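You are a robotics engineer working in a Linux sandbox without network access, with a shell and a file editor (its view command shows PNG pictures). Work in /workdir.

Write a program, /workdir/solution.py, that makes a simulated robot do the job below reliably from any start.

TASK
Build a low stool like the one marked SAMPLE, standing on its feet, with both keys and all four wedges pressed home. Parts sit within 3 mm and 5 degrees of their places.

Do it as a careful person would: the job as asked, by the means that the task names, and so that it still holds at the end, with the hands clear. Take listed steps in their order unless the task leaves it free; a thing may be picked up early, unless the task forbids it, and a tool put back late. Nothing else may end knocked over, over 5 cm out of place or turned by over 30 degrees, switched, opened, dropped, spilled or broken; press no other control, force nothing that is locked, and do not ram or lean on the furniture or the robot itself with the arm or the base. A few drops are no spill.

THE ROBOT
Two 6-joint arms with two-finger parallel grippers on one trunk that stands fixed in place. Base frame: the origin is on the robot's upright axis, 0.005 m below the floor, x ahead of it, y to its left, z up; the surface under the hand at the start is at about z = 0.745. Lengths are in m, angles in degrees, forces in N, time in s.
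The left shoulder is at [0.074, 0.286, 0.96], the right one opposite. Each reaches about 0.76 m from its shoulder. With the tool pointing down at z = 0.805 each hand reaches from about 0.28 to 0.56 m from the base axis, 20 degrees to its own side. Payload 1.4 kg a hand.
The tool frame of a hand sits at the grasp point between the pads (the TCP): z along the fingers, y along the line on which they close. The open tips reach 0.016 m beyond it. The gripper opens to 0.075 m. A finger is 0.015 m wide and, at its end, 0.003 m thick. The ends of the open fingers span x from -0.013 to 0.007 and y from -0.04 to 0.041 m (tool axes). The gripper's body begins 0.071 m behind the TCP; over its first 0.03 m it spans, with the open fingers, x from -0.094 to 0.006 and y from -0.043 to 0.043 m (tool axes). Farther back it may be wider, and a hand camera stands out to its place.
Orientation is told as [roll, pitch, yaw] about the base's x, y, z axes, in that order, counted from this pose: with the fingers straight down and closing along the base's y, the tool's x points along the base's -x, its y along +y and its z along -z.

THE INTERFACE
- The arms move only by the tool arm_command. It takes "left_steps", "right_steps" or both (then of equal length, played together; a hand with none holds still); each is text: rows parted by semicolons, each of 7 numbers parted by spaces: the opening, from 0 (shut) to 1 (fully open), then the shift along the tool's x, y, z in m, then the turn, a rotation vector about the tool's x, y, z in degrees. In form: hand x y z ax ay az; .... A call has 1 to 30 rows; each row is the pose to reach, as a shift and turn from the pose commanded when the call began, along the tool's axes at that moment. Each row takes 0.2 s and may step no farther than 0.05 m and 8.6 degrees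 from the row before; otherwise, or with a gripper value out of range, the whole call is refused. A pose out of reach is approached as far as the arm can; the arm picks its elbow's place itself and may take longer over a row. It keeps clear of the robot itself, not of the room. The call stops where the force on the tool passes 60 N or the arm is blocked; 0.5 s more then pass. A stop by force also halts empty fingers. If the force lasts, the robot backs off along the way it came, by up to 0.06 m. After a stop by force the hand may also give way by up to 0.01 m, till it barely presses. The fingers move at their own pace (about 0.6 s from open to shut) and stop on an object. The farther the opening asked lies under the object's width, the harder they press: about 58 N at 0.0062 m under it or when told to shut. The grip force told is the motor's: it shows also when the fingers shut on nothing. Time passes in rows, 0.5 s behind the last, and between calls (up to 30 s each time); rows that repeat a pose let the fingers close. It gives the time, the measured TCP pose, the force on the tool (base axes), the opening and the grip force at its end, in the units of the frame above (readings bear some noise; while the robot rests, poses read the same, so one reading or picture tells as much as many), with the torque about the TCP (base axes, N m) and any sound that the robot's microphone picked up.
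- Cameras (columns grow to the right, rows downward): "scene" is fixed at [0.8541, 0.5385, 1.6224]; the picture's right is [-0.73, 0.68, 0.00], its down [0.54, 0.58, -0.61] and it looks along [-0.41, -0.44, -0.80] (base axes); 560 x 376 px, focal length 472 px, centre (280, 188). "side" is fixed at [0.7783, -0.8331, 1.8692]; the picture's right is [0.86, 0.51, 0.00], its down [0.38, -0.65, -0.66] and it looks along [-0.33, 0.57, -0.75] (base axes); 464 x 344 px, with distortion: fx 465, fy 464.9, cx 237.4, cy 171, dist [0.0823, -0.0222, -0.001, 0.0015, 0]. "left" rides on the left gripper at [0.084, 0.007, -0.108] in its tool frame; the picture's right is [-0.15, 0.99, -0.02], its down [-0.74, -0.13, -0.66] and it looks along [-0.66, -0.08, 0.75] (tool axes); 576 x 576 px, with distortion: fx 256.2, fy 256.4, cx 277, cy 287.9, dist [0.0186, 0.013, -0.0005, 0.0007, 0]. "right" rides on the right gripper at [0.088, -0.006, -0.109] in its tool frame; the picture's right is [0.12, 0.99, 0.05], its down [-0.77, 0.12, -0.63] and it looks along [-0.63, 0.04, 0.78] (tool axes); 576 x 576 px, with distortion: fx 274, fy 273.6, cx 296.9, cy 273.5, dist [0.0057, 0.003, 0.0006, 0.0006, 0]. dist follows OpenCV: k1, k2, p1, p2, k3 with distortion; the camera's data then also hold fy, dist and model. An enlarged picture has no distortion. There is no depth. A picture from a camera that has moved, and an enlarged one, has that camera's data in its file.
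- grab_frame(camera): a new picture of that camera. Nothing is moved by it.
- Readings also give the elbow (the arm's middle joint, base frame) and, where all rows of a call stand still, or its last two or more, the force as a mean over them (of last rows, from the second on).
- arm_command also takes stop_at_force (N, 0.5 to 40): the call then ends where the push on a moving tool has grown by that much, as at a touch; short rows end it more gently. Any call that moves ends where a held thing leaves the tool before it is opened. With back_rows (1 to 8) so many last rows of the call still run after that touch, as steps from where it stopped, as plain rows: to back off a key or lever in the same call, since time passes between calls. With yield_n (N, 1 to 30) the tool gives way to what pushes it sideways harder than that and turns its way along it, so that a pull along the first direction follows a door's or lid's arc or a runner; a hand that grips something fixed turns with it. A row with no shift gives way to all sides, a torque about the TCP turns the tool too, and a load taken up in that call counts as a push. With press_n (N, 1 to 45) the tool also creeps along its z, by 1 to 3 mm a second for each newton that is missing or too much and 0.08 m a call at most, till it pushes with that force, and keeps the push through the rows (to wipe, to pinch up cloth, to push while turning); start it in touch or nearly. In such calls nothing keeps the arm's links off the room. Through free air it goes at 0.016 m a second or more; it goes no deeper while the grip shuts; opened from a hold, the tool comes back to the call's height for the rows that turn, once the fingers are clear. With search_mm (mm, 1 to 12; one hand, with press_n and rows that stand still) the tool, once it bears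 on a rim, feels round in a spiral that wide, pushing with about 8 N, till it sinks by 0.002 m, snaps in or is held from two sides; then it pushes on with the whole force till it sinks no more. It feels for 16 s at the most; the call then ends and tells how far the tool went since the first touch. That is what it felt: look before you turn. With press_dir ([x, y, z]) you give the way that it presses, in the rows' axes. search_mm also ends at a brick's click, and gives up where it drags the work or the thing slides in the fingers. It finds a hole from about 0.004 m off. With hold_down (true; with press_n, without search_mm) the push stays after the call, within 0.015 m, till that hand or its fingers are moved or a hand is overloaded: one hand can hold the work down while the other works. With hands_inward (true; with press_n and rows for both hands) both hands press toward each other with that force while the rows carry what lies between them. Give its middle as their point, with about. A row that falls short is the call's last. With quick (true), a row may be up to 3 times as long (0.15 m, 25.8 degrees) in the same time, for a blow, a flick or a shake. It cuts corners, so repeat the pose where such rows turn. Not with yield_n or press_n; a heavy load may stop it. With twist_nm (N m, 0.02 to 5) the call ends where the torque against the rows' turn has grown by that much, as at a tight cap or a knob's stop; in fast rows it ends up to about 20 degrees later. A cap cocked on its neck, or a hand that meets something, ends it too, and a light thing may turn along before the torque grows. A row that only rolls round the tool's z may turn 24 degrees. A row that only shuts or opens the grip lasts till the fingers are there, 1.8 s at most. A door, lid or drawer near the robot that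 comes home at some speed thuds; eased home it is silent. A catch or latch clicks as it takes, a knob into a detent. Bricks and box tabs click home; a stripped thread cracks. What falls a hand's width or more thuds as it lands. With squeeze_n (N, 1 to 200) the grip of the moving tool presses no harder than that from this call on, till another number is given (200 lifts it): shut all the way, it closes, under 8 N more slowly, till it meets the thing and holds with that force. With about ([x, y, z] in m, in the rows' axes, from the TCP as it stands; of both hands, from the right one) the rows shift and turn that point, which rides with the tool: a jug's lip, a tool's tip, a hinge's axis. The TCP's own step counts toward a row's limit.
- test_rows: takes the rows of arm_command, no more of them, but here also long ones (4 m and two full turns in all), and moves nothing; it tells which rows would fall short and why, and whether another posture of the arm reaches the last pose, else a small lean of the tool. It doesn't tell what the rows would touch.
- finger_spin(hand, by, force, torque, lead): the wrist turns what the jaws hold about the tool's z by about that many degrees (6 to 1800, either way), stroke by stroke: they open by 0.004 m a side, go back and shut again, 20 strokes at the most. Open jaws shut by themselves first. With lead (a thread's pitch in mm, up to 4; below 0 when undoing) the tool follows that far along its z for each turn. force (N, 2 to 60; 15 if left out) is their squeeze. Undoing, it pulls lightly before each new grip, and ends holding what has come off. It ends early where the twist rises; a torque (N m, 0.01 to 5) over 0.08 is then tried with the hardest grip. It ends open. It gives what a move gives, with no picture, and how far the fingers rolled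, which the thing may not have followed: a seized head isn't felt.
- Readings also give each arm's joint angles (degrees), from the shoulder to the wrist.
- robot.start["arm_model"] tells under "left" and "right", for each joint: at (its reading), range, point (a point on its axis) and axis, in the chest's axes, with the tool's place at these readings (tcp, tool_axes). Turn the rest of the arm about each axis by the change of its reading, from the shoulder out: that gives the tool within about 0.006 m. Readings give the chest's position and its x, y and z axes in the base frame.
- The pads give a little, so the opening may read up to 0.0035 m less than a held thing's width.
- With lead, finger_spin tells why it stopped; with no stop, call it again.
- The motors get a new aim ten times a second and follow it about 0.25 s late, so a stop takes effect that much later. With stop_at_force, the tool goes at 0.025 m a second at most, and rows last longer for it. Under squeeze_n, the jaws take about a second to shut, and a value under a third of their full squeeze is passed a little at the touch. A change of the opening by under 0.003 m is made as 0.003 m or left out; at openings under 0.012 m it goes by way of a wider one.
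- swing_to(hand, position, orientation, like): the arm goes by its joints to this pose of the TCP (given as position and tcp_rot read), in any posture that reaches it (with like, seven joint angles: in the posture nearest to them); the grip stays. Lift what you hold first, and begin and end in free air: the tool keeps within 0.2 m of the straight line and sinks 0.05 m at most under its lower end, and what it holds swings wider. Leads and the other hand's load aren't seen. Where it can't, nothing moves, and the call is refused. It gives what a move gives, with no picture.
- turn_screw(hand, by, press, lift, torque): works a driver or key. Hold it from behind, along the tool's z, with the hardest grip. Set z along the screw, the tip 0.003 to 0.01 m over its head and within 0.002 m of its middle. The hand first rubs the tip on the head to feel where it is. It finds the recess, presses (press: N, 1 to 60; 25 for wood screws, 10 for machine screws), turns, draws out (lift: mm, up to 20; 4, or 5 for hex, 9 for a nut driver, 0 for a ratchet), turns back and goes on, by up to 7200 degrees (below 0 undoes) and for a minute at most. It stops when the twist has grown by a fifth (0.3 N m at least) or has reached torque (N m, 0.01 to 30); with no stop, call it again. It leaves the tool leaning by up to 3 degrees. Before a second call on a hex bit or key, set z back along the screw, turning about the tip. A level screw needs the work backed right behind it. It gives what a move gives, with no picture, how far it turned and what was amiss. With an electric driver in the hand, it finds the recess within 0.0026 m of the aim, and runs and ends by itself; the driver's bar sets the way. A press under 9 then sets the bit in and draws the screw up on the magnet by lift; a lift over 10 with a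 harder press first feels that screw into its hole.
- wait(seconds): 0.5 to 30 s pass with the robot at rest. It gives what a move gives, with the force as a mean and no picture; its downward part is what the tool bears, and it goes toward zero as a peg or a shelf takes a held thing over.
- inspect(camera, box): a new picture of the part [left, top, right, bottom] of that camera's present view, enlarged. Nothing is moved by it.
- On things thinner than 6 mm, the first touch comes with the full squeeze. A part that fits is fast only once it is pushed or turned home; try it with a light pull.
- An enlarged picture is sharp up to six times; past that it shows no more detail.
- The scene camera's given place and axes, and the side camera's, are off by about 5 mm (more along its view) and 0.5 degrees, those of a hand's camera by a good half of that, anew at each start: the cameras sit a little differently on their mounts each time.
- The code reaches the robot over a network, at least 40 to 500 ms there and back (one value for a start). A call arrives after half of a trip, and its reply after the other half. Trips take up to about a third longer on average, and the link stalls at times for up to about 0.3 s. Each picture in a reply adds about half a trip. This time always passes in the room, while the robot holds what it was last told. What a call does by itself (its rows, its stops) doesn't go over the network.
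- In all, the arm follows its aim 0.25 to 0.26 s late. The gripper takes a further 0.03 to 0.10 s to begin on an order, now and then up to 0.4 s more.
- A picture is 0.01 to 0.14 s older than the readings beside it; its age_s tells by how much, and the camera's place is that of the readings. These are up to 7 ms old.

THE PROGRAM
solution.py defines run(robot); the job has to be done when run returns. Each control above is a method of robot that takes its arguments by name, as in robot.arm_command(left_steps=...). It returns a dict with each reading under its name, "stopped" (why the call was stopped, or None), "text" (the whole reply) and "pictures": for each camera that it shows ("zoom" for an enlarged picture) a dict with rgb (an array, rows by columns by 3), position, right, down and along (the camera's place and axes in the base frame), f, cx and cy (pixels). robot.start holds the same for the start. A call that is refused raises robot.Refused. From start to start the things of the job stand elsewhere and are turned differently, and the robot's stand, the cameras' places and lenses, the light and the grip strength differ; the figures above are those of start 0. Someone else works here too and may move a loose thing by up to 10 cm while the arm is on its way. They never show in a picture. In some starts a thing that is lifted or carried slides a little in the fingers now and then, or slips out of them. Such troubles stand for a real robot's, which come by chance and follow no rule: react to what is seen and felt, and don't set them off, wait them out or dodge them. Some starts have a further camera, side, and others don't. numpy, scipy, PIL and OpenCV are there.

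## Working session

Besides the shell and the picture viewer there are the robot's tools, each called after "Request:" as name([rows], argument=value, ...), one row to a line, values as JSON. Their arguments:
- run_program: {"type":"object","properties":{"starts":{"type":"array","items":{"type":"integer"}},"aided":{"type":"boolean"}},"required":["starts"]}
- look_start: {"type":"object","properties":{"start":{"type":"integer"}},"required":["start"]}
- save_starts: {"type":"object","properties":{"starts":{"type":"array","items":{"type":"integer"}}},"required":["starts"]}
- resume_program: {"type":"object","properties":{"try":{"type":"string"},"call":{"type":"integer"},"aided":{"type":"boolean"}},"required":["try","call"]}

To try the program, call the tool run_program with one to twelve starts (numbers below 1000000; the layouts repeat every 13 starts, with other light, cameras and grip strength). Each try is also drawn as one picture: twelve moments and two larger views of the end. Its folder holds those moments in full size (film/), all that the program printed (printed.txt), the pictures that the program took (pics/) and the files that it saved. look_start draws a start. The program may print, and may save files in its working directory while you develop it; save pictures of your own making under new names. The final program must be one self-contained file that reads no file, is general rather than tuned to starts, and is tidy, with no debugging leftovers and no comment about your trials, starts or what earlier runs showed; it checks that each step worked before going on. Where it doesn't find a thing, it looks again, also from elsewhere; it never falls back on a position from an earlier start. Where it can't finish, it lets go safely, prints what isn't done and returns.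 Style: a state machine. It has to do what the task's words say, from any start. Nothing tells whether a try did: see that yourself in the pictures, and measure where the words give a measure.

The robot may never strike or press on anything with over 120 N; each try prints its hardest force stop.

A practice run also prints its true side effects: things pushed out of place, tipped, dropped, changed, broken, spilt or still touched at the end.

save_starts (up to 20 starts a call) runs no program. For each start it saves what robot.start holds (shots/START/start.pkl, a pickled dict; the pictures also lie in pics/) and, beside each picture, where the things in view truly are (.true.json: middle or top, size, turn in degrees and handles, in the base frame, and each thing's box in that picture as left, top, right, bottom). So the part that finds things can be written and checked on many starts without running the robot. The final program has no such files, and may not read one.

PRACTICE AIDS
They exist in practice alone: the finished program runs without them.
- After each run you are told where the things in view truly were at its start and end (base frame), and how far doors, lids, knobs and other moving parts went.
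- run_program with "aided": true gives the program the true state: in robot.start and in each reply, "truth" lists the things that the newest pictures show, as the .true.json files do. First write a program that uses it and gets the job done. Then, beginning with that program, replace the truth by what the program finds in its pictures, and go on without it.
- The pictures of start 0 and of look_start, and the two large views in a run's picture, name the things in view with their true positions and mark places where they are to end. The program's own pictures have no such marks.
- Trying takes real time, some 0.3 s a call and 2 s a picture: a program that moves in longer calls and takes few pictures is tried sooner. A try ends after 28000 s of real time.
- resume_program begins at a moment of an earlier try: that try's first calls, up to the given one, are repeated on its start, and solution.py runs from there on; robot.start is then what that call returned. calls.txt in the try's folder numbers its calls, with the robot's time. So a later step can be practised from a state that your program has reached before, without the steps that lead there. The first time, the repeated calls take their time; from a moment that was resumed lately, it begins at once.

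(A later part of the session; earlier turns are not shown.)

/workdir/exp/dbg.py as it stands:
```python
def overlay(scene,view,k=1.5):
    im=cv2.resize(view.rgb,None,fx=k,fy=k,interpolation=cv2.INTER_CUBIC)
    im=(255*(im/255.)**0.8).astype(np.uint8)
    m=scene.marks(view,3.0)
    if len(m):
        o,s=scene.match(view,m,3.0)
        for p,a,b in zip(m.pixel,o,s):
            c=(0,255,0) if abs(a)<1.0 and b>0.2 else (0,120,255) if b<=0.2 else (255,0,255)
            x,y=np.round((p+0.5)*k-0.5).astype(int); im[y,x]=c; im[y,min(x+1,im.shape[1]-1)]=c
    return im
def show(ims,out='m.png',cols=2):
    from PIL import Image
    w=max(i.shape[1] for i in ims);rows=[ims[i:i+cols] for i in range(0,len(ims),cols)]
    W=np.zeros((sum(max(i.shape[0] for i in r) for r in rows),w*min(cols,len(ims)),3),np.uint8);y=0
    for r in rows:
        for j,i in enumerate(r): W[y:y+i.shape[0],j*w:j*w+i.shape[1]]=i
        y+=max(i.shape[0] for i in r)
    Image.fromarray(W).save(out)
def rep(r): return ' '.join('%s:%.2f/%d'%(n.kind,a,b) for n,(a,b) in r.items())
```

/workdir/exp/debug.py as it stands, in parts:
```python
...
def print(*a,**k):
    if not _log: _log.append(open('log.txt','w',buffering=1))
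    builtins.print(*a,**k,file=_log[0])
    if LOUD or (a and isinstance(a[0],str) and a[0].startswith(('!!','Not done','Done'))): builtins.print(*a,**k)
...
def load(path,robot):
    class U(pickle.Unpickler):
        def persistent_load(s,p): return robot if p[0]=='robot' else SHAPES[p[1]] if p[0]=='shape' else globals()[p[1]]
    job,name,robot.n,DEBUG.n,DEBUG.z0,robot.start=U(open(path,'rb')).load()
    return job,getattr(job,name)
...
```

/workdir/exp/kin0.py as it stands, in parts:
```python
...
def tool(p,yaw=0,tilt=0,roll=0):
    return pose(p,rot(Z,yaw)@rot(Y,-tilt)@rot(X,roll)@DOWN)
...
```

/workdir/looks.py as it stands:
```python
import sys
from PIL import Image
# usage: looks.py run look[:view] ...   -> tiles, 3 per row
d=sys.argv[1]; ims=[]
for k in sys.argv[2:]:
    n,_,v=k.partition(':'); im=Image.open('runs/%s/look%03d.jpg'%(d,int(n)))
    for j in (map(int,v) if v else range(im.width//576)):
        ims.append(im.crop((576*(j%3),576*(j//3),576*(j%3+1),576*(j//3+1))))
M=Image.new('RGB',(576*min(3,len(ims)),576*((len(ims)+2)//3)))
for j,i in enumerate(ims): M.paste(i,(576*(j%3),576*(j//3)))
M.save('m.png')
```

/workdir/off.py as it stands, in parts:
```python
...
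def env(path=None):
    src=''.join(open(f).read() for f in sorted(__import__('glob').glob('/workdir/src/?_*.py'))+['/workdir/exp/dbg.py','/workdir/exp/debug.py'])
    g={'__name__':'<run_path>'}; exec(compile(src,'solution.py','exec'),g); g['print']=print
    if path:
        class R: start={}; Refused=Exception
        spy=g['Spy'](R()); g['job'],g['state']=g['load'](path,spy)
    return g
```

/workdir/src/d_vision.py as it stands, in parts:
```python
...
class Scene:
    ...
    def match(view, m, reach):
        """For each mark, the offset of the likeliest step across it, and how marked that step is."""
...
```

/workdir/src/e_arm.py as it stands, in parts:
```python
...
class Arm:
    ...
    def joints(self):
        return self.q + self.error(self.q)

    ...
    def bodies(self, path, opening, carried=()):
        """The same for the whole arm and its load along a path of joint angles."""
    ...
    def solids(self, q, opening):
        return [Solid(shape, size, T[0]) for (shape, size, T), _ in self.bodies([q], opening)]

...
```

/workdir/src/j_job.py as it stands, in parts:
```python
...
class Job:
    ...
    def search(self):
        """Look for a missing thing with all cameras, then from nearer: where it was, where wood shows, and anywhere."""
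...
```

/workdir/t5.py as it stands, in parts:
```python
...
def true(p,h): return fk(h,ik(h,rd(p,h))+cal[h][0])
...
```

View /workdir/m.png

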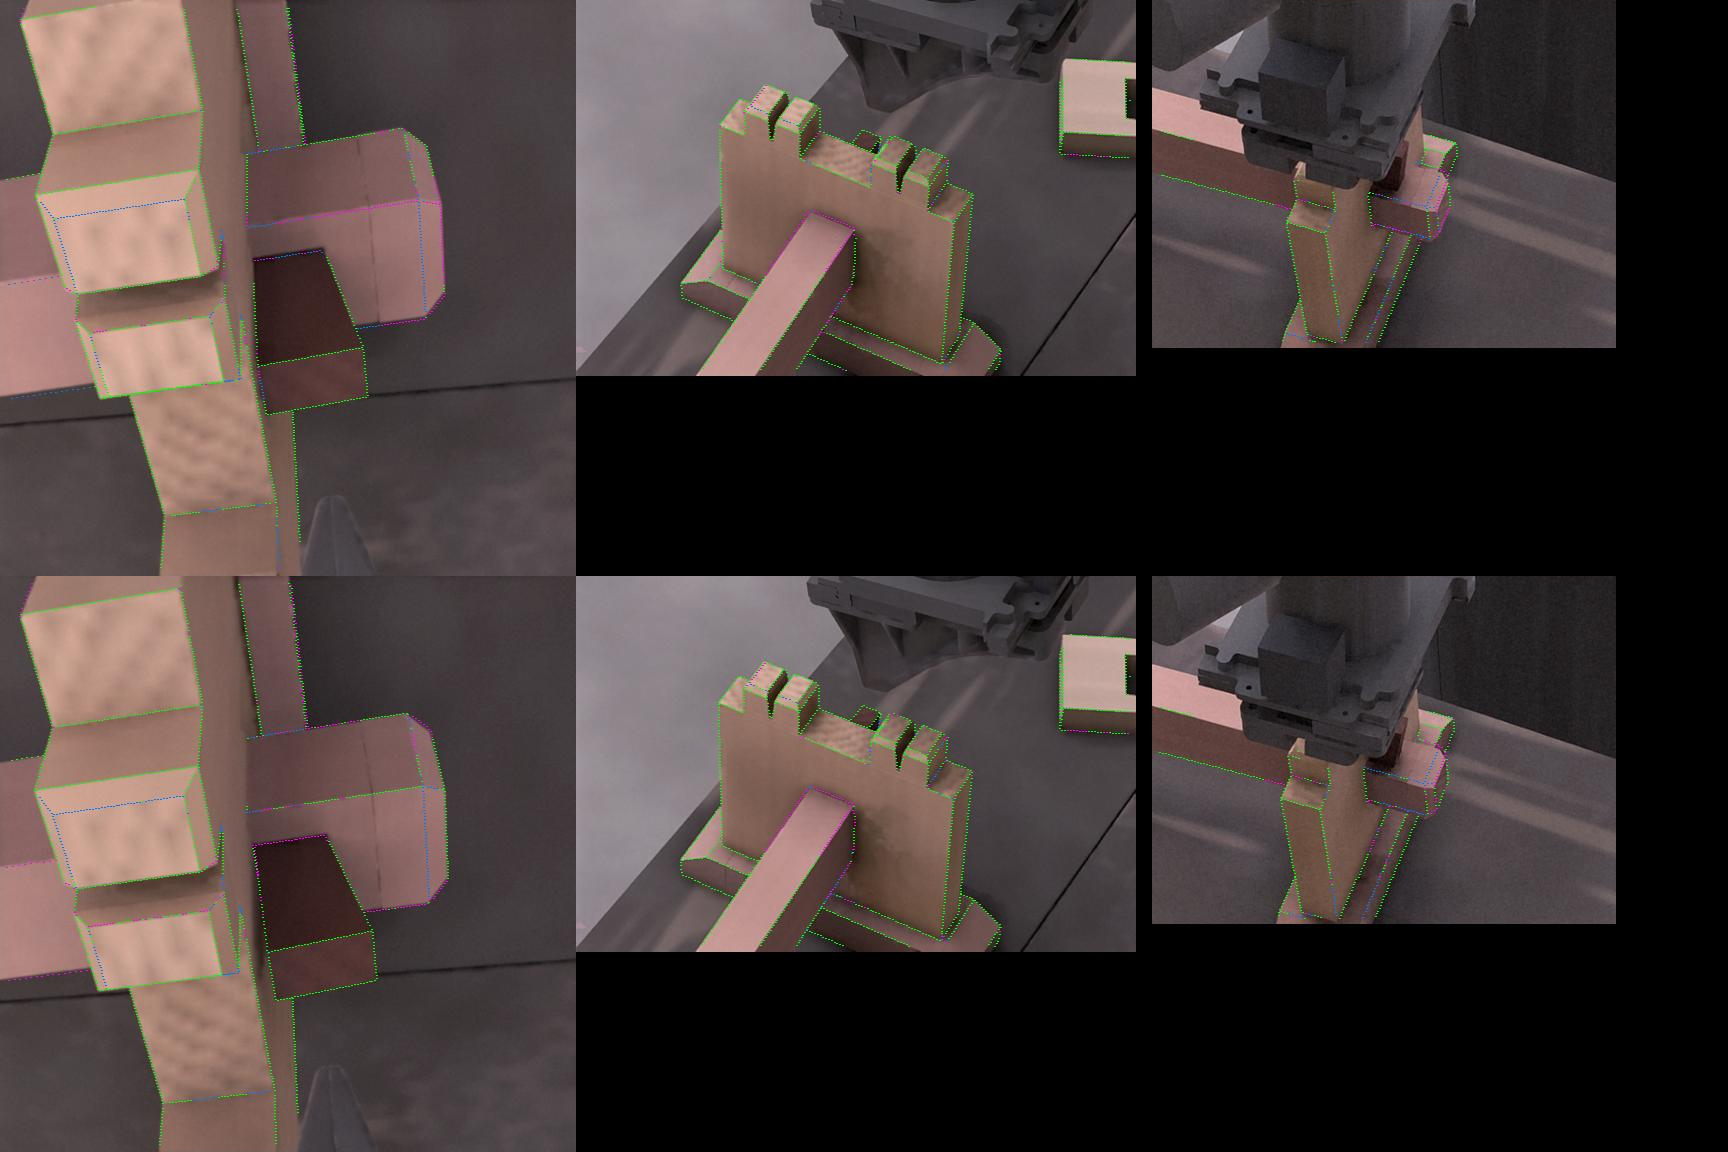

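```bash
cd /workdir && cat > kf.py <<'EOF'
import sys,re
for d in sys.argv[1:]:
    print('==',d); on=False; out=''
    for l in open('runs/%s/log.txt'%d):
        if 'PLAN key' in l: on=True; out+='\n '+' '.join(l.split()[2:3])+' '+l[l.index('close'):l.index(' to ')]+': '
        if 'PLAN board' in l or "key doesn't go home" in l: break
        m=re.search(r'sink left (\S+) force \[(.*?)\]',l)
        if on and m: out+='%s/%.0f '%(m[1],float(m[2].split()[2]))
        m=re.match(r'   pin \[(.*?)\] \[(.*?)\]',l)
        if on and m: out+=' <x%s z%s l%s>\n      '%(m[1].split()[0],m[1].split()[2],m[2].split()[1])
        if on and '>>' in l: out+=l.strip()[:60]
    print(re.sub(r'\n\s*\n','\n',out))
EOF
python3 kf.py 039_start0 039_start3 039_start6 039_start10 039_start5; grep -h "key " runs/039_start0/log.txt | tail -8 | cut -c1-200
```

```text
== 039_start0

== 039_start3

 right close y tilt 24: 11.4/9 9.6/12 6.8/14  <x-1.1 z23.6 l1.2>
 left close x tilt 8: 23.8/5 23.2/14  <x-0.6 z21.5 l0.7>
      19.0/5 18.8/13  <x-0.8 z20.4 l2.>
      17.9/1 20.1/13 16.1/14 11.4/14 5.0/14 2.3/15  <x-0.7 z2.7 l1.>
      2.4/2 2.2/3 2.1/4 2.5/7 3.6/12 2.6/14 0.9/16 -0.5/17  <x-0.2 z-1.9 l0.3>
 right close y tilt 0:  <x-0.3 z25.2 l0.5>
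 right close x tilt 8: 24.7/2 24.2/7 20.5/8 18.7/9 14.4/8 11.7/8 8.8/9 5.6/9 4.1/9 3.3/8 2.8/6 3.0/5 3.0/4 2.8/4 2.9/5 3.3/8 3.0/9 2.1/9 1.1/8 0.6/8  <x0.2 z0.4 l-0.3>
      2.5/2 1.3/2 0.2/2  <x0.3 z0.5 l-0.3>
      2.1/2 1.5/3 0.9/2 1.6/4 2.3/8 1.8/10 1.4/10 0.7/10 0.7/12 0.7/15 0.8/18  <x-0. z-2.5 l0.>
      
== 039_start6

== 039_start10

== 039_start5

 right close y tilt 8: 5.6/5 0.5/5  <x-0.9 z16.4 l0.1>
 left close x tilt 8: 15.6/5 8.7/5 0.9/5 -1.7/5  <x-0.1 z-2.2 l-0.1>
 right close y tilt 0: 7.6/4 5.0/8  <x1.8 z24.9 l-1.>
 right close x tilt 8: 24.4/5 19.4/6 14.7/7 8.9/8 2.3/8 0.5/8  <x0.8 z0.9 l-0.5>
      2.4/2 1.4/2 0.8/2 1.5/3 1.3/3 1.3/3 1.5/3 1.2/3 1.5/6 1.6/7 -0.3/7  <x0.2 z-1. l-0.>
      
  look 104 [469] RLRcs key 0.99/64 e[-1.4  0.   2.5] z55.0 t4  l:chi0/0.2mm r:chi1/0.3mm   low: 
  look 166 [806] RLRcs key 0.87/13 e[-0.1 -2.9 -0.5] z57.0 t3  l:chi0/0.1mm r:chi2/0.8mm   low: 
   MOVED key in stool 0.18->0.74/22 [ 1.  -0.3 -1.1] [0.5 0.1 0. ]
  look 167 [812] LLcs key 0.74/16 e[-0.7 -4.  -1.6] z57.0 t3  l:chi2/0.6mm   low: 
  look 168 [817] RRc key 1.00/7 e[-1.9 -0.2  2.6] z55.0 t3  r:chi1/0.7mm   low: 
  look 169 [821] RRc key 0.76/21 e[-1.9 -0.2  2.6] z55.0 t3  r:chi0/0.3mm   low: 
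   final key [ 3.   0.4 -5.8] [-0.2  2.1  0.4] 2 False
   final key [ 0.1 -0.3 -3.4] [-0.6 -0.2  0.5] 5 False
```

```bash
cd /workdir && sed -i "s/if 'PLAN board' in l or/if on and 'PLAN board' in l or/" kf.py && python3 kf.py 039_start0 039_start6 039_start10 039_start7 | cut -c1-220; for s in 0 1 3 5 6 9 10 11; do echo $s $(head -1 runs/039_start$s/log.txt | cut -c1-60) $(grep "look.* key " runs/039_start$s/log.txt | tail -4 | grep -o "z[0-9.]* t[0-9]*"); done; python3 -c "
import json;d=json.load(open('shots/0/pics/000_scene.true.json'));print([x for x in (d if isinstance(d,list) else d.get('things',d)) if 'key' in str(x)][:1])"
```

```text
== 039_start0

 right close y tilt 16: 10.5/7 4.2/6 0.4/6  <x-1.3 z14. l0.8>
 left close x tilt 8: 14.3/5 10.9/8 8.3/7 4.1/7 2.0/7 0.8/7 -1.1/3  <x-0.3 z0.1 l0.3>
      2.3/2 2.4/9 1.6/12  <x-0. z-1.3 l-0.>
 right close y tilt 0: 3.6/2 4.7/9  <x2. z28.8 l-1.9>
 right close x tilt 8: 28.4/1 27.9/11  <x2. z27.1 l-2.9>
      25.3/2 25.0/13  <x2.1 z25. l-3.2>
      22.3/5 21.6/13 17.3/14 10.8/12 7.1/15 1.2/14 -0.2/15  <x0.6 z1.1 l-0.7>
      1.0/1 0.3/3  <x0.4 z1.1 l-0.5>
      3.2/4 4.1/12 2.5/16 2.0/19 2.0/23 1.3/26 -1.0/27  <x0.3 z-2.9 l-0.3>
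      
== 039_start6

 right close y tilt 16: 11.8/5 10.4/14  <x-1.2 z25.4 l-0.6>
 right close y tilt 16: 26.6/11  <x-1.3 z26.2 l-0.>
      24.5/8 23.0/14  <x-0.6 z24.6 l-2.>
      23.2/2 24.2/14  <x-0.1 z24.5 l-2.3>
      23.1/8 20.9/13 14.3/14 7.3/15 -1.0/14  <x0.7 z0.2 l-1.1>
      0.7/1 -0.4/0  <x0.1 z0.2 l-0.1>
      2.4/2 3.0/9 2.1/12 0.9/15 -0.1/15  <x0. z-2.4 l0.>
 right close y tilt 0: 20.6/16  <x0.6 z24.3 l-1.2>
 right close y tilt 0: 25.0/6 25.4/15  <x1.3 z23.6 l-2.2>
      21.6/5 22.0/17  <x1.8 z21.9 l-3.>
      19.2/10 16.3/18  <x2. z17.5 l-3.>
      15.2/9 13.5/18 5.9/20 -0.1/21  <x1.8 z0.1 l-2.>
      -1.4/0  <x1.2 z0.1 l-1.4>
      1.1/1 0.6/4 2.0/11 1.9/14 2.5/19 0.7/23 -1.6/24  <x1.8 z-3.2 l-1.2>
      
== 039_start10

 right close y tilt 32: 2.4/4 1.0/4 0.4/3  <x-0.9 z22.6 l0.9>
 left close x tilt 16: 21.6/4 15.8/5 9.8/5 3.1/5 1.7/5 0.6/5 -1.8/4  <x-0.6 z-0.9 l0.1>
      >> [418] left hand out of reach, approached as far as the ar
 right close y tilt 8: 6.6/4 1.6/8  <x1.6 z19.1 l-1.>
 right close y tilt 0: 19.2/5 14.5/8 8.0/9  <x1.7 z8.1 l-2.5>
      6.3/2 7.5/9 2.5/8 1.9/8 1.1/8 0.9/8 0.0/9  <x2. z1.5 l-2.4>
      2.2/1 1.5/0 1.6/0 1.6/2 2.1/5 2.4/9 -0.0/10  <x1.9 z0.6 l-1.8>
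      2.0/1 1.1/3 1.1/5 0.9/6 1.5/9 1.7/12 2.3/18 2.3/22  <x1.6 z1.5 l-2.>
      3.9/2 1.0/2 0.9/5 0.5/7  <x1.9 z-2.1 l-2.5>
      
== 039_start7

 right close y tilt 24: 4.4/5 1.9/4 1.6/3 1.7/1 2.0/-2 1.6/2 1.5/3 1.2/4 -0.0/1  <x-1.4 z17.8 l0.5>
 left close x tilt 16: 17.5/4 12.6/4 6.2/4 2.9/5 3.9/11  <x-0.3 z3.1 l-0.2>
      4.2/-1 3.8/0 2.7/-1 2.7/-1 3.1/-1 3.9/1 4.0/1 3.3/2 2.7/3 3.3/4 3.4/5 4.3/11  <x-0.3 z3.1 l-0.2>
      3.6/2 2.7/1 2.7/3 2.9/5 3.9/11 3.9/16 3.6/18  <x-0.1 z3.1 l-0.3>
      3.5/2 3.2/2 3.2/4 3.5/6 3.7/9 4.9/17 4.6/21 3.8/24  <x0.1 z3. l-0.9>
      3.9/2 4.3/5 3.7/6 3.8/8 4.4/12 5.1/18 4.2/24 1.5/27 -0.4/29  <x0.6 z3. l-1.8>
      9.6/8 9.2/14 10.0/21 7.3/26 4.6/31 5.0/37  <x1. z2.9 l-2.4>
      7.5/2 8.9/11 9.2/20 7.3/27 3.7/32 4.9/40  <x1.3 z2.9 l-2.9>
      
0 true floor 0.745 scale 0.9892857142857143 z57.0 t3 z57.0 t3 z55.0 t3 z55.0 t3
1 true floor 0.738 scale 0.9428571428571428 z54.0 t3 z54.0 t3 z55.0 t4 z55.0 t4
3 true floor 0.734 scale 0.9535714285714285 z54.0 t3 z54.0 t3 z53.0 t3 z53.0 t3
5 true floor 0.736 scale 0.9428571428571428 z54.0 t3 z54.0 t3 z55.0 t3 z55.0 t3
6 true floor 0.739 scale 0.9642857142857143 z54.0 t3 z54.0 t3 z52.0 t4 z52.0 t4
9 true floor 0.735 scale 0.9392857142857143 z53.0 t3 z53.0 t3 z53.0 t3 z53.0 t3
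10 true floor 0.749 scale 0.9392857142857143 z54.0 t3 z54.0 t3 z52.0 t4 z52.0 t4
11 true floor 0.745 scale 0.9678571428571429 z56.0 t3 z56.0 t3 z56.0 t3 z56.0 t3
[{'name': 'tusk key', 'centre': [0.341, -0.376, 0.78], 'size': [0.017, 0.01, 0.063], 'yaw': -96.0, 'tilt': 0, 'foot_top_z': [0.749, 0.812], 'box': [183, 63, 191, 81]}]
```

```bash
cd /workdir && python3 kf.py 039_start12 | cut -c1-200; awk '/STATE start_pin/{on=1} /go home/{exit} on' runs/039_start12/log.txt | cut -c1-200 | head -44
```

```text
== 039_start12

 right close y tilt 32: 9.4/7 8.5/14  <x-2.4 z27.8 l0.8>
 left close x tilt 16: 27.6/4 27.9/13  <x-2. z27.8 l1.6>
      26.9/6 27.2/15  <x-2. z28. l1.8>
      25.2/-0 26.8/11 25.7/17  <x-1.6 z27.5 l2.4>
      25.5/2 25.4/6 25.8/12 25.4/18 23.6/24  <x-1.8 z26.4 l2.6>
      25.7/3 26.3/10 25.5/12 26.7/21 23.9/26 20.8/32  <x-1.9 z25.9 l2.6>
      30.2/8 29.8/15 30.2/23 26.4/28 25.4/37  <x-1.8 z25.8 l2.7>
      29.6/6 30.1/15 29.9/22 27.0/28 24.8/36 24.6/44  <x-1.8 z25.3 l2.7>
      
STATE start_pin call 251 real 558 cpu 52 scale 0.969 floor 731.1
  look 76 [256] RRcs key 0.89/103 e[-1.   0.6  0.4] z104.0 t4 | stretcher 0.91/129 e[-0.4  0.6  0.4] z54.0 t0  r:chi6/1.6mm   low: 
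  look 77 [261] RRcs key 0.93/56 e[-0.6  0.2  0.1] z95.0 t5 | stretcher 0.94/205 e[-0.5  0.3 -0.3] z54.0 t0  r:chi1/0.9mm   low: 
   lined up 5 [ 0.  -2.3  5. ] [-4.1 -3.4 -0.8]
   slid [-1.3  4.7 -2.1] [3.8 3.5 6.3]
   straight [-1.8  3.1 -4. ] [3.8 2.1 7.8]
  look 78 [271] RLRcs stretcher 0.94/235 e[-0.7  0.6 -0.4] z54.0 t0 | key 0.90/51 e[-0.8  0.6  0.5] z87.0 t3  l:chi0/0.1mm r:chi3/1.3mm   low: 
   seen [-0.8  0.  -2.4] [ 1.3  1.7 -1. ]
   MOVED stretcher in stool 0.63->0.95/200 [-0.1 -1.   1.1] [1.2 0.7 0.6]
  look 79 [276] RRcs key 0.91/55 e[-0.8  0.1 -0.1] z89.0 t5 | stretcher 0.95/214 e[-0.4 -0.3 -0.3] z54.0 t1  r:chi3/1.1mm   low: end:0.15/560
   lined up -5 [1.9 0.5 3. ] [ 4.9  4.6 -2. ]
   slid [-1.1  0.2 -3.8] [1.  0.5 3.5]
   straight [-3.2  2.8 -5.6] [-5.7 -3.6  1.5]
   MOVED stretcher in stool 0.31->0.86/245 [-0.   0.4 -0.8] [-1.   0.2 -0.7]
  look 80 [289] RLRcs stretcher 0.86/245 e[-0.7 -0.1 -0.5] z54.0 t0 | key 0.88/57 e[-0.3 -0.2 -0.6] z88.0 t4  l:chi4/0.7mm r:chi6/1.5mm   low: board:0.51/99
   seen [-1.6 -0.1 -3.3] [-2.2 -1.5 -2.5]
      sink left 9.4 force [2.8 2.  6.6] side [0.7 0.7]
      sink left 8.5 force [-0.5 -0.8 13.9] side [0.9 0.3]
  look 81 [300] RLRcs key 0.99/105 e[-0.9  0.1  0.1] z87.0 t3  l:chi2/0.6mm r:chi2/1.4mm   low: 
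   pin [-2.4  0.3 27.8] [-2.3  0.8  2.5]
STATE next_step call 300 real 685 cpu 63 scale 0.969 floor 730.2
  look 82 [302] cs     low: 
STATE drive_pin call 302 real 686 cpu 64 scale 0.969 floor 730.2
 PLAN key left at [ 0.   3.6 69.3] close x tilt 16 to [467.3  71.  788.3] -92
  look 83 [305] L key 0.92/16 e[-0.9  0.1  0.2] z87.0 t3  l:chi1/0.6mm   low: 
   proud 27.9
      sink left 27.6 force [-0.1 -0.6  3.9] side [-0.   0.8]
      sink left 27.9 force [ 2.1 -1.6 12.8] side [ 0.8 -0.2]
  look 84 [316] LLRcs key 0.97/134 e[-0.9 -0.1 -0.4] z86.0 t5  l:chi1/0.7mm r:chi1/0.2mm   low: 
   pin [-2.   0.5 27.8] [-4.4  1.6  2.5] error 1.8
   proud 27.8
      sink left 26.9 force [ 3.8 -2.3  6.1] side [-0.6  0.8]
      sink left 27.2 force [ 1.  -0.2 15.2] side [-0.9  1.1]
  look 85 [329] LLRcs key 0.96/129 e[-0.9 -0.1 -0.5] z86.0 t5  l:chi2/0.4mm r:chi0/0.1mm   low: 
   pin [-2.   0.3 28. ] [-4.6  1.8  2.3] error 2.2
   proud 28.0
      sink left 25.2 force [-4.6  2.2 -0.3] side [-0.3  0. ]
      sink left 26.8 force [ 2.5 -1.7 11. ] side [-0.8 -1.2]
      sink left 25.7 force [-1.9  0.5 17.4] side [-0.6  0. ]
  look 86 [344] LLRcs key 0.95/129 e[-1.   0.3 -0.1] z86.0 t5  l:chi1/0.4mm r:chi0/0.0mm   low: 
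   pin [-1.6  0.2 27.5] [-4.9  2.4  2.2] error 1.6
   proud 27.5
      sink left 25.5 force [0.1 0.7 1.6] side [ 0.7 -0.4]
      sink left 25.4 force [ 4.2 -2.5  6.2] side [0.7 0.1]
```

```bash
cd /workdir && awk '/STATE choose_site/{on=1} on' runs/039_start4/log.txt | cut -c1-210 | head -90
```

```text
STATE choose_site call 30 real 69 cpu 14 scale 0.946 floor 742.6
sites 46 [33.3 34.2 35.2 35.7 37.7]
  no delivery key [-109.8    0.    59.6]
  no delivery key [-109.8    0.    59.6]
  no delivery key [-109.8    0.    59.6]
  move board left aside [0.6 0.3] 98 tilt 16 at [ 0.   0.  11.1]
  move foot left slot [0.4 0.2] -80 tilt 0 at [0.  0.  9.8]
  move foot left slot [0.4 0.1] -80 tilt 16 at [-0.   0.  11.1]
STATE clear_site call 32 real 86 cpu 20 scale 0.946 floor 742.6
 PLAN board left at [ 0.   0.  11.1] close y tilt 16 to [549.8 318.9 742.6] 98
  look 12 [34] L board 1.00/116 e[-0.7 -0.1  0. ] z0.0 t0  l:chi1/0.8mm   low: 
  look 13 [36] L board 0.99/142 e[-0.8 -0.1 -0.1] z0.0 t0  l:chi0/0.6mm   low: 
  look 14 [40] L board 1.00/157 e[-0.6  0.6  0.1] z44.0 t0  l:chi0/0.7mm   low: 
  look 15 [42] L board 0.99/153 e[-0.1 -0.4 -0.6] z43.0 t0  l:chi1/1.3mm   low: 
  look 16 [47] L board 1.00/122 e[ 0.5 -0.5 -1.1] z0.0 t0  l:chi1/0.2mm   low: 
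STATE next_step call 47 real 119 cpu 23 scale 0.947 floor 741.3
  look 17 [49] cs     low: 
STATE clear_site call 49 real 121 cpu 23 scale 0.947 floor 741.4
 PLAN foot left at [0.  0.  9.8] close x tilt 0 to [409.4 223.6 741.4] -80
  look 18 [51] L foot 0.90/138 e[ 0.3  0.  -1.2] z0.0 t0  l:chi0/0.3mm   low: 
  look 19 [53] L foot 0.91/150 e[ 0.3  0.1 -1.2] z0.0 t0  l:chi0/0.2mm   low: 
   >> [56] stopped in row 5 (left hand): the held thing left the tool; the commanded pose is now the measured one
Setback in clear_site: stopped in row 5 (left hand): the held thing left the tool; the commanded pose is now the measured one
!! [56] stopped in row 5 (left hand): the held thing left the tool; the commanded pose is now the  ['clear_site', 'move', 'fetch'] ['foot']
STATE recover call 56 real 135 cpu 24 scale 0.947 floor 741.5
!! lost foot [59]
STATE next_step call 62 real 140 cpu 24 scale 0.947 floor 741.5
  look 20 [64] cs     low: 
STATE search call 64 real 142 cpu 24 scale 0.947 floor 741.5
  look 21 [69] csLR   l:chi1/0.5mm r:chi0/0.3mm   low: 
  spots [[ 443.2  348.7  752.9]
 [ 504.7  545.5  741.5]
 [ 210.1  141.4  756.5]
 [ 203.9  -10.3  756.5]
 [ 168.5    3.   756.5]
 [ 213.6  -51.6  756.5]
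 [ 242.9 -123.2  756.5]
 [ 378.  -169.9  756.5]
 [ 312.1 -227.4  756.5]
 [ 224.5 -200.3  756.5]
 [ 244.5 -535.5  756.5]
 [ 357.9 -752.3  756.5]]
!! found foot moved 5 turned 3 up [ -0.   0. 100.] low -0 [69]
STATE next_step call 69 real 149 cpu 25 scale 0.947 floor 741.5
  look 22 [71] cs     low: 
STATE clear_site call 71 real 151 cpu 25 scale 0.947 floor 741.5
 PLAN foot left at [0.  0.  9.8] close x tilt 0 to [409.4 223.6 741.5] -80
  look 23 [73] L foot 0.05/138 e[72.3 52.5 -1.1] z0.0 t0  l:chi0/0.6mm   low: 
Setback in clear_site: the foot isn't where it should be
!! [73] the foot isn't where it should be ['clear_site', 'move', 'fetch'] []
STATE recover call 73 real 155 cpu 26 scale 0.947 floor 741.6
!! lost foot [77]
STATE next_step call 77 real 159 cpu 26 scale 0.947 floor 741.6
  look 24 [79] cs     low: 
STATE search call 79 real 161 cpu 26 scale 0.947 floor 741.6
  look 25 [84] csLR   l:chi1/0.3mm r:chi0/0.4mm   low: 
  spots [[ 370.9  296.2  752.9]
 [ 222.9  130.   756.6]
 [ 357.7  543.5  741.6]
 [ 205.4   -9.3  756.6]
 [ 170.4   -0.1  756.6]
 [ 213.9  -50.4  756.6]
 [ 242.8 -121.5  756.6]
 [ 378.  -170.6  756.6]
 [ 226.6 -197.8  756.6]
 [ 317.8 -230.8  756.6]
 [ 245.2 -538.2  756.6]
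 [ 360.5 -751.3  756.6]]
!! found foot moved 89 turned 2 up [ -0.   0. 100.] low -0 [84]
STATE next_step call 84 real 167 cpu 27 scale 0.947 floor 741.6
  look 26 [86] cs     low: 
STATE clear_site call 86 real 169 cpu 27 scale 0.947 floor 741.6
 PLAN foot left at [0.  0.  9.8] close x tilt 0 to [409.4 223.6 741.6] -80
  look 27 [88] L foot 0.91/138 e[-0.2  0.2 -1. ] z0.0 t0  l:chi1/0.6mm   low: 
  look 28 [90] L foot 0.90/150 e[-0.3  0.2 -1. ] z0.0 t0  l:chi0/0.2mm   low: 
  look 29 [94] L foot 0.89/133 e[ 0.1  0.7 -0.7] z46.0 t0  l:chi2/0.8mm   low: 
  look 30 [96] L foot 0.91/132 e[-0.8  0.1 -0.7] z40.0 t0  l:chi2/0.3mm   low: 
  look 31 [102] L foot 0.94/153 e[-0.5 -0.3 -1. ] z0.0 t0  l:chi0/0.2mm   low: 
STATE next_step call 102 real 197 cpu 29 scale 0.947 floor 741.6
  look 32 [104] cs     low: 
STATE clear_site call 104 real 199 cpu 29 scale 0.947 floor 741.6
 PLAN foot left at [-0.   0.  11.1] close x tilt 16 to [440.6  46.4 741.6] -80
  look 33 [106] L foot 0.92/125 e[ 1.1  0.3 -1.1] z0.0 t0  l:chi2/1.4mm   low: 
  look 34 [108] L foot 0.93/155 e[ 1.   0.4 -1.1] z0.0 t0  l:chi2/1.2mm   low: 
  look 35 [112] L foot 0.93/148 e[ 0.5 -0.1 -0.9] z44.0 t0  l:chi0/0.2mm   low: 
  look 36 [114] L foot 0.92/145 e[-0.6  0.6 -1.3] z41.0 t0  l:chi1/0.8mm   low: 
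  look 37 [119] L foot 0.92/125 e[-0.8  0.7 -1. ] z0.0 t0  l:chi1/0.6mm   low: 
STATE next_step call 119 real 224 cpu 31 scale 0.947 floor 741.6
  look 38 [121] cs     low: 
STATE fetch_part call 121 real 226 cpu 31 scale 0.947 floor 741.6
```

```bash
cd /workdir && awk '/STATE fetch_part/{on=1} on' runs/039_start4/log.txt | cut -c1-200 | head -24; awk '$1>=128 && $1<=165' runs/039_start4/readings.txt | cut -c1-120
```

```text
STATE fetch_part call 121 real 226 cpu 31 scale 0.947 floor 741.6
 PLAN end right at [ -0.  -23.7  85.2] close x tilt 52 to [408.7 223.8 764.3] -80
  look 39 [124] R end 0.95/103 e[-0.8 -0.5 -0.3] z4.0 t0  r:chi1/0.5mm   low: 
  look 40 [126] R end 0.86/114 e[-0.7 -0.5 -0.3] z4.0 t0  r:chi1/0.8mm   low: 
  look 41 [130] R end 0.83/93 e[-3.5 -1.5  2.6] z43.0 t1  r:chi3/1.0mm   low: 
STATE next_step call 130 real 240 cpu 32 scale 0.948 floor 741.6
  look 42 [132] cs     low: 
STATE set_end call 132 real 242 cpu 32 scale 0.948 floor 741.6
   >> [133] right hand out of reach, approached as far as the arm can: row 11 (row 11: the arm would meet the other arm; short by 0.005 m and 0.0 degrees)
  look 43 [134] R end 0.81/86 e[-1.3 -0.4  0.3] z76.0 t13 | foot 0.97/45 e[-0.2 -0.3 -1.1] z0.0 t0  r:chi2/0.7mm   low: 
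   >> [135] right hand out of reach, approached as far as the arm can: row 2 (row 2: the arm would meet the other arm; short by 0.006 m and 2.0 degrees)
  look 44 [140] RLRcs end 0.91/542 e[-0.3  0.3 -1. ] z68.0 t13 | foot 0.99/873 e[ 0.  -0.5 -1. ] z0.0 t0  l:chi1/0.3mm r:chi1/0.7mm   low: 
   >> [141] right hand out of reach, approached as far as the arm can: row 5 (row 5: the arm would meet the other arm; short by 0.009 m and 3.0 degrees)
   >> [143] right hand out of reach, approached as far as the arm can: row 2 (row 2: the arm would meet the other arm; short by 0.004 m and 1.0 degrees)
   >> [144] right hand out of reach, approached as far as the arm can: row 2 (row 2: the arm would meet the other arm; short by 0.003 m and 1.0 degrees)
  look 45 [151] RLRcs end 0.92/548 e[-0.2  0.1 -1. ] z41.0 t5 | foot 0.97/797 e[ 0.  -0.4 -1. ] z0.0 t0  l:chi0/0.1mm r:chi1/0.6mm   low: 
   >> [152] right hand out of reach, approached as far as the arm can: row 2 (row 2: the arm would meet the other arm; short by 0.01 m and 2.0 degrees)
   >> [153] right hand out of reach, approached as far as the arm can: row 2 (row 2: the arm would meet the other arm; short by 0.004 m and 1.0 degrees)
   >> [154] right hand out of reach, approached as far as the arm can: row 2 (row 2: the arm would meet the other arm; short by 0.003 m and 1.0 degrees)
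  look 46 [162] RLRcs end 0.93/577 e[ 0.5 -0.2 -0.9] z36.0 t3 | foot 0.97/741 e[ 0.  -0.4 -1. ] z0.0 t0  l:chi0/0.1mm r:chi0/0.5mm   low: 
   >> [163] right hand out of reach, approached as far as the arm can: row 2 (row 2: the arm would meet the other arm; short by 0.008 m and 2.0 degrees)
   >> [164] right hand out of reach, approached as far as the arm can: row 2 (row 2: the arm would meet the other arm; short by 0.005 m and 1.0 degrees)
Setback in set_end: the end doesn't go into its foot
!! [167] the end doesn't go into its foot ['set_end'] ['end']
128 arm_command rows [('r', 6)] r p[613.  -92.2 848. ] F[-2.4 -1.2  0.1] w18.6 g53
129 arm_command rows [('r', 6)] r p[611.6 -92.8 889.7] F[ 0.3 -0.  -3.7] w18.6 g52
133 arm_command rows [('r', 19)] r p[390.  213.7 925.9] F[-2.9 -7.1 -1.1] w18.6 g54
135 arm_command rows [('r', 7)] r p[390.  207.6 919.2] F[-1.2 -5.2 -2.2] w18.6 g53
141 arm_command rows [('r', 7)] r p[389.7 206.5 904.4] F[-2.6 -7.2 -2.2] w18.6 g53
142 arm_command rows [('r', 5)] r p[389.3 205.6 894.5] F[-2.8 -6.6 -1.8] w18.6 g54
143 arm_command rows [('r', 4)] r p[388.4 206.5 893.1] F[-2.1 -7.3 -1. ] w18.6 g53
144 arm_command rows [('r', 4)] r p[389.5 205.9 893.6] F[-3.8 -6.8 -0.9] w18.6 g53
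145 arm_command rows [('r', 14)] r p[388.8 206.3 880.4] F[-3.2 -7.6 -1.2] w18.6 g53
146 arm_command rows [('r', 4)] r p[388.8 204.3 892. ] F[-2.6 -6.6 -1.6] w18.6 g53
152 arm_command rows [('r', 4)] r p[387.4 205.4 890.8] F[-2.8 -6.8 -1. ] w18.6 g53
153 arm_command rows [('r', 4)] r p[386.4 206.  888.4] F[-3.4 -8.3 -1.9] w18.6 g53
154 arm_command rows [('r', 4)] r p[385.4 205.9 887.4] F[-2.6 -7.4 -0.8] w18.6 g53
155 arm_command rows [('r', 4)] r p[387.  205.8 887. ] F[-2.7 -6.3 -1.7] w18.6 g53
156 arm_command rows [('r', 12)] r p[386.1 207.7 875.2] F[-1.4 -3.9 -0.4] w18.6 g54
157 arm_command rows [('r', 4)] r p[385.8 206.2 886.2] F[-2.1 -5.9 -1.6] w18.6 g53
163 arm_command rows [('r', 4)] r p[386.  206.6 886. ] F[-3.  -7.3 -1.6] w18.6 g53
164 arm_command rows [('r', 4)] r p[385.4 205.8 884.7] F[-2.7 -7.3 -1.8] w18.6 g53
165 arm_command rows [('r', 4)] r p[385.5 206.6 885.2] F[-2.  -5.1 -1.4] w18.6 g53
```

```bash
cd /workdir && for s in 0 1 2 3 5 6 7 9 10 11 12; do awk -v s=$s '/^STATE/{st=$2} />>/ && !/heard/ {print s, st, $0}' runs/039_start$s/log.txt | sed 's/hand out of reach, approached as far as the arm can//' | cut -c1-170; done; grep -h "heard" runs/039_start*/log.txt | sed 's/\[[0-9]*\]//' | sort | uniq -c
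```

```text
0 clear_site    >> [75] stopped in row 5 (left hand): the held thing left the tool; the commanded pose is now the measured one
7 clear_site    >> [93] stopped in row 6 (right hand): the held thing left the tool; the commanded pose is now the measured one
9 clear_site    >> [76] stopped in row 6 (left hand): the held thing left the tool; the commanded pose is now the measured one
10 close_frame    >> [418] left : row 2 (row 2: the arm would meet the other arm; short by 0.006 m and 2.0 degrees)
     32    >>  heard: snap
```

```bash
cd /workdir && python3 looks.py 039_start4 44:034; cat off.py; ls runs/039_start4/state* | head -30 | tr '\n' ' '; ls runs/039_start4/film
```

```text
"""offline helper: load the debug build and a state pickle"""
import os
os.environ['OMP_NUM_THREADS']=os.environ['OPENBLAS_NUM_THREADS']='1'
import sys,runpy,types
def env(path=None):
    src=''.join(open(f).read() for f in sorted(__import__('glob').glob('/workdir/src/?_*.py'))+['/workdir/exp/dbg.py','/workdir/exp/debug.py'])
    g={'__name__':'<run_path>'}; exec(compile(src,'solution.py','exec'),g); g['print']=print
    if path:
        class R: start={}; Refused=Exception
        spy=g['Spy'](R()); g['job'],g['state']=g['load'](path,spy)
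    return g
runs/039_start4/state_028.pkl runs/039_start4/state_047.pkl runs/039_start4/state_056.pkl runs/039_start4/state_062.pkl runs/039_start4/state_064.pkl runs/039_start4/state_069.pkl runs/039_start4/state_073.pkl runs/039_start4/state_077.pkl runs/039_start4/state_079.pkl runs/039_start4/state_084.pkl runs/039_start4/state_102.pkl runs/039_start4/state_119.pkl runs/039_start4/state_130.pkl runs/039_start4/state_167.pkl runs/039_start4/state_176.pkl runs/039_start4/state_213.pkl runs/039_start4/state_222.pkl runs/039_start4/state_259.pkl runs/039_start4/state_268.pkl runs/039_start4/state_284.pkl runs/039_start4/state_286.pkl runs/039_start4/state_309.pkl runs/039_start4/state_319.pkl runs/039_start4/state_356.pkl runs/039_start4/state_365.pkl runs/039_start4/state_402.pkl runs/039_start4/state_411.pkl runs/039_start4/state_448.pkl runs/039_start4/state_457.pkl runs/039_start4/state_472.pkl 00_0s.png
01_66s.png
02_99s.png
03_147s.png
04_214s.png
05_311s.png
06_416s.png
07_521s.png
08_615s.png
09_692s.png
10_767s.png
11_891s.png
```

View /workdir/m.png

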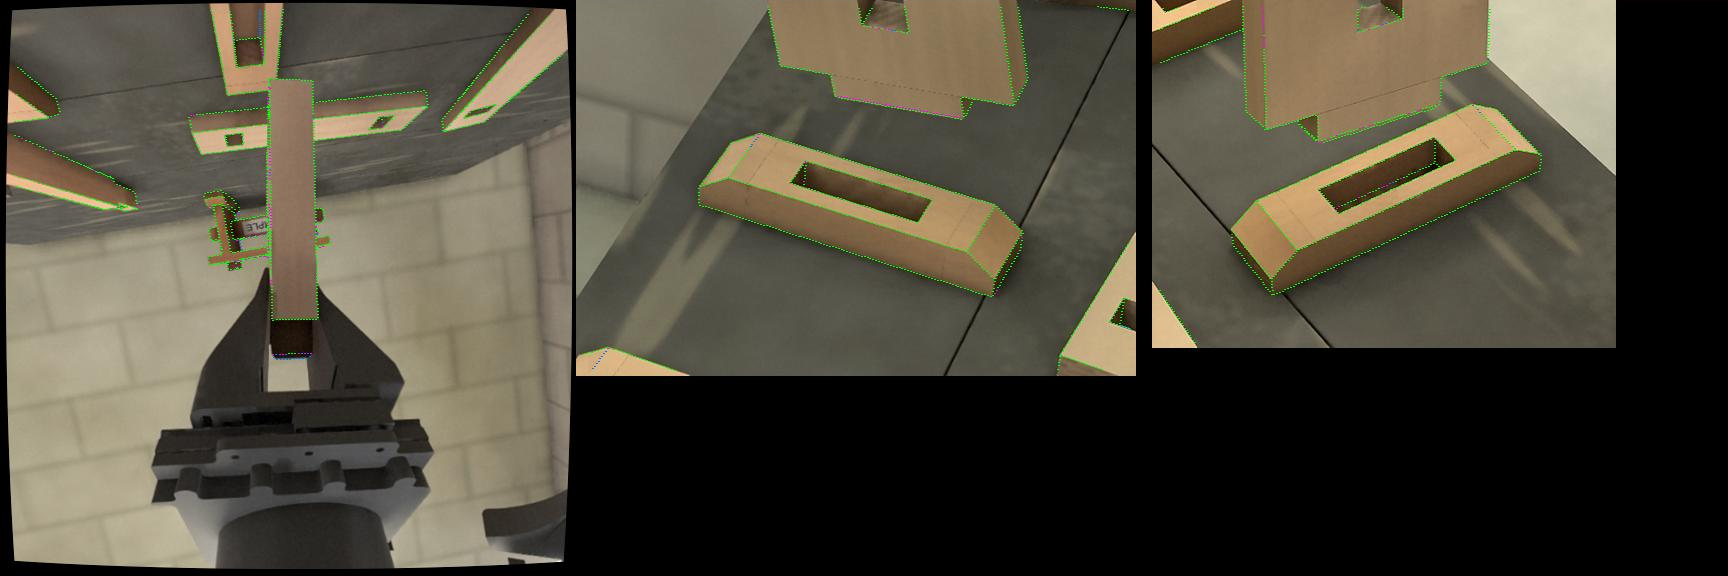

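```bash
cd /workdir && cat > t31.py <<'EOF'
import off,sys,numpy as np
for p in sys.argv[1:]:
    g=off.env(p); job=g['job']; rig=job.rig
    L,R=rig.arms['left'],rig.arms['right']
    names=['f1','f2','palm','upper','fore','wrist']
    print(p,L.tool.T[:3,3]*1000,R.tool.T[:3,3]*1000)
    others=L.solids(L.joints(),L.width)
    for n,(b,_) in zip(names,R.bodies([R.joints()],R.width)):
        print(n,[round(1000*g['clearances'](b,[o],0.2)[0]) for o in others])
EOF
python3 t31.py runs/039_start4/state_167.pkl runs/039_start4/state_213.pkl; awk '/\[41[0-9]\]|\[42[0-9]\]|PLAN end/' runs/039_start10/log.txt | cut -c1-200;  awk '$1>=410 && $1<=425' runs/039_start10/readings.txt | cut -c1-160
```

```text
runs/039_start4/state_167.pkl [ 291.7  341.2 1022.6] [378.5 210.7 873.2]
f1 [78, 83, 83, 146, 174, 121]
f2 [114, 94, 92, 147, 200, 200]
palm [73, 58, 67, 92, 138, 106]
upper [200, 200, 200, 200, 200, 200]
fore [124, 58, 66, 102, 110, 109]
wrist [50, 8, 26, 99, 95, 77]
runs/039_start4/state_213.pkl [ 291.1  341.4 1021.4] [379.4 212.5 872.1]
f1 [76, 82, 82, 147, 176, 122]
f2 [112, 96, 92, 148, 200, 200]
palm [72, 59, 68, 92, 138, 104]
upper [200, 200, 200, 200, 200, 200]
fore [124, 56, 63, 100, 111, 107]
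wrist [47, 5, 25, 100, 97, 75]
 PLAN end right at [ 0.   0.  84.7] close x tilt 32 to [408.4  86.6 771.6] -80
 PLAN end left at [ 0.   0.  84.6] close x tilt 8 to [398.7 149.  771.6] -80
 PLAN end right at [ -0.  -45.1  84.6] close x tilt 24 to [442.1 -86.5 772. ] -80
 PLAN end left at [  2.8 -31.9 111.7] close y tilt 0 to [411.7  93.9 771.8] -81
 PLAN end right at [ 0.   0.  84.5] close x tilt 8 to [439.5 -82.3 771.9] -81
  look 99 [412] R end 0.82/78 e[0.2 1.  0.6] z6.0 t0  r:chi2/1.1mm   low: 
  look 100 [414] R end 0.81/108 e[0.2 1.  0.6] z6.0 t0  r:chi2/0.9mm   low: 
   >> [418] left hand out of reach, approached as far as the arm can: row 2 (row 2: the arm would meet the other arm; short by 0.006 m and 2.0 degrees)
  look 101 [421] LR end 0.86/142 e[0.3 1.5 0.5] z6.0 t0 | end 0.80/98 e[-0.3  1.4  0.1] z6.0 t2  l:chi3/0.7mm r:chi4/1.4mm   low: stretcher:0.46/124
  look 102 [429] LRcs end 0.84/177 e[-0.   0.8  0.5] z6.0 t0 | stretcher 0.89/143 e[0.1 0.8 0.1] z52.0 t0 | end 0.87/209 e[0.3 0.9 0.6] z6.0 t0  l:chi2/0.9mm r:chi4/0.9mm   low: 
410 arm_command rows [('l', 6)] l p[381.6  67.8 895.7] F[ 0.2 -0.7  3.4] w27.8 g52
411 arm_command rows [('r', 13)] r p[439.7 -79.5 912.1] F[-2.4 -1.6 -0.3] w38.4 g0
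413 arm_command rows [('r', 5)] r p[440.1 -87.7 879.9] F[2.4 1.6 0.8] w38.4 g0
415 arm_command rows [('r', 5)] r p[439.1 -82.4 869.2] F[-0.1 -0.6  1.6] w38.4 g0
416 arm_command rows [('r', 6)] r p[439.4 -82.7 869.2] F[-1.9 -1.3  1.3] w18.2 g52
417 arm_command rows [('l', 4), ('r', 4)] l p[381.   65.7 896.9] F[ 1.5 -0.8 -2.1] w27.8 g52 r p[439.3 -76.5 870.7] F[-4.8 -5.  -2.1] w18.2 g52
418 arm_command rows [('l', 4), ('r', 4)] l p[381.   64.1 896.7] F[-2.   3.4 -2.4] w27.8 g52 r p[439.4 -76.2 871. ] F[ 4.3 -2.3  0.8] w18.2 g52
419 arm_command rows [('l', 6), ('r', 6)] l p[380.   67.8 896.7] F[ 2.3 -2.8  1. ] w27.8 g52 r p[440.  -79.8 869.4] F[2.7 1.3 6.7] w18.2 g51
422 arm_command rows [('l', 4)] l p[379.3  68.8 896. ] F[ 3.5 -3.2  0.7] w41.8 g0
423 arm_command rows [('r', 4)] r p[440.  -79.8 870.3] F[0.7 0.6 1.1] w32.3 g0
424 arm_command rows [('l', 8)] l p[369.8 112.5 942.5] F[ 2.3 -2.7 -0.4] w41.8 g0
425 arm_command rows [('r', 6)] r p[440.2 -81.7 915.4] F[ 0.3  0.5 -1.7] w32.3 g0
```

```bash
cd /workdir && cat > fin.py <<'EOF'
import sys,re,numpy as np
for d in sys.argv[1:]:
    L=[l for l in open('runs/%s/log.txt'%d) if l.startswith('   final')][-13:]
    print(d,' '.join('%s(%s|%.0f)'%(m[1][0],','.join('%.1f'%float(v) for v in m[2].split()),np.linalg.norm([float(v) for v in m[3].split()])) for m in (re.match(r'   final (\w+) \[(.*?)\] \[(.*?)\]',l) for l in L)).replace('-0.0','0').replace('0.0','0').replace('0.','.'))
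EOF
python3 fin.py 039_start{0,1,3,5,6,9,10,11}; for s in 0 1 3 5 6 9 10 11; do grep "^   board" runs/039_start$s/log.txt | sed 's/.*\] \(-\?[0-9]*\.[0-9]\)[0-9]* \[.*/\1/' | tr '\n' ' '; echo; done
```

```text
039_start0 f(-.3,.4,0|0) f(-.5,.2,-.1|0) e(.2,.3,-.1|0) s(0,0,-.5|0) e(-.2,.4,-.1|0) k(3.0,.4,-5.8|2) k(.1,-.3,-3.4|1) b(.1,.1,-.1|0) b(.2,.1,-.1|0) w(-.3,.4,.1|1) w(.1,.4,.1|0) w(-.1,.4,.1|1) w(0,.4,0|0)
039_start1 f(-1.4,-.6,0|1) f(-.7,.2,.3|0) e(-.8,-.2,0|0) s(-.8,-.3,-.3|0) e(-.4,-.2,.1|0) k(-1.5,-.5,-2.2|1) k(-.3,0,-.8|1) b(-.3,-.3,.1|0) b(-.5,-.3,0|0) w(-.3,-.3,.2|0) w(-.7,-.1,.2|1) w(-.5,-.1,.3|1) w(-.6,-.1,.3|1)
039_start3 f(-.2,-.9,.1|0) f(.1,.1,.3|1) e(.2,-.6,.1|0) s(0,-.1,-.4|0) e(-.1,0,.1|0) k(-.7,-.5,-2.6|1) k(.2,0,-2.7|1) b(-.1,-.2,0|0) b(.1,-.2,0|0) w(.1,-.5,.3|1) w(0,-.5,.3|1) w(-.2,0,.3|1) w(.2,.1,.3|0)
039_start5 f(-2.3,-.6,.2|1) f(-1.6,.3,.1|1) e(-1.9,-.3,.1|0) s(-1.9,.2,-.2|0) e(-2.0,.6,.1|1) k(-2.4,-.1,-1.8|0) k(-1.7,.4,-1.0|1) b(-2.2,.3,0|0) b(-1.7,.4,0|0) w(-2.3,-.3,.3|1) w(-1.9,-.3,.3|1) w(-2.3,.6,.3|1) w(-1.6,.7,.3|0)
039_start6 f(0,1.0,.1|0) f(.1,-.6,.1|1) e(.2,.7,.1|0) s(-.1,.3,-.3|0) e(.1,-.3,.1|0) k(-.2,.4,-2.4|0) k(.6,.5,-4.5|1) b(0,.1,0|0) b(-.1,.4,0|0) w(0,.8,.3|0) w(.2,.8,.2|0) w(-.1,-.2,.3|1) w(0,-.2,.3|0)
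039_start9 f(0,.3,.1|0) f(0,-.6,.1|0) e(.2,.1,0|0) s(0,0,-.5|0) e(-.1,-.3,0|0) k(-.5,-.1,-2.9|0) k(.2,.3,-2.2|1) b(.1,-.3,0|0) b(-.1,-.3,-.1|0) w(0,.1,.2|1) w(.1,.2,.2|0) w(-.2,-.2,.2|0) w(-.2,-.3,.2|0)
039_start10 f(-.6,-.8,0|0) f(-.5,-.2,.1|1) e(-.1,-.4,0|0) s(0,0,-.5|0) e(.1,-.3,0|0) k(-.4,0,-1.1|0) k(.1,0,-3.4|0) b(-.3,-.2,0|0) b(-.2,-.1,0|0) w(-.2,-.4,.2|0) w(-.2,-.3,.2|1) w(-.3,-.1,.3|0) w(-.3,-.1,.2|0)
039_start11 f(-.4,-.6,.1|0) f(-.1,.1,.2|0) e(.2,-.3,.1|0) s(0,0,-.4|0) e(-.1,.3,.1|0) k(-.6,.1,-1.0|1) k(.5,0,-1.1|1) b(.2,-.1,0|0) b(.2,.1,0|0) w(-.1,-.3,.2|0) w(.2,-.3,.2|0) w(-.1,.4,.3|0) w(-.1,.5,.3|0)
9.8 0.2 0.0 10.9 -0.1 0.0 
10.2 0.1 0.0 10.1 -0.0 0.0 
11.9 0.2 -0.0 10.6 -0.1 -0.0 
11.6 -0.1 -0.0 11.5 0.4 0.0 
9.7 -0.0 0.1 11.3 -0.4 0.1 
8.3 -0.5 0.1 10.9 -0.4 0.0 
9.9 -0.3 0.0 11.8 -0.3 0.1 
19.2 12.1 0.0 0.0 11.8 -0.4 0.0 
```

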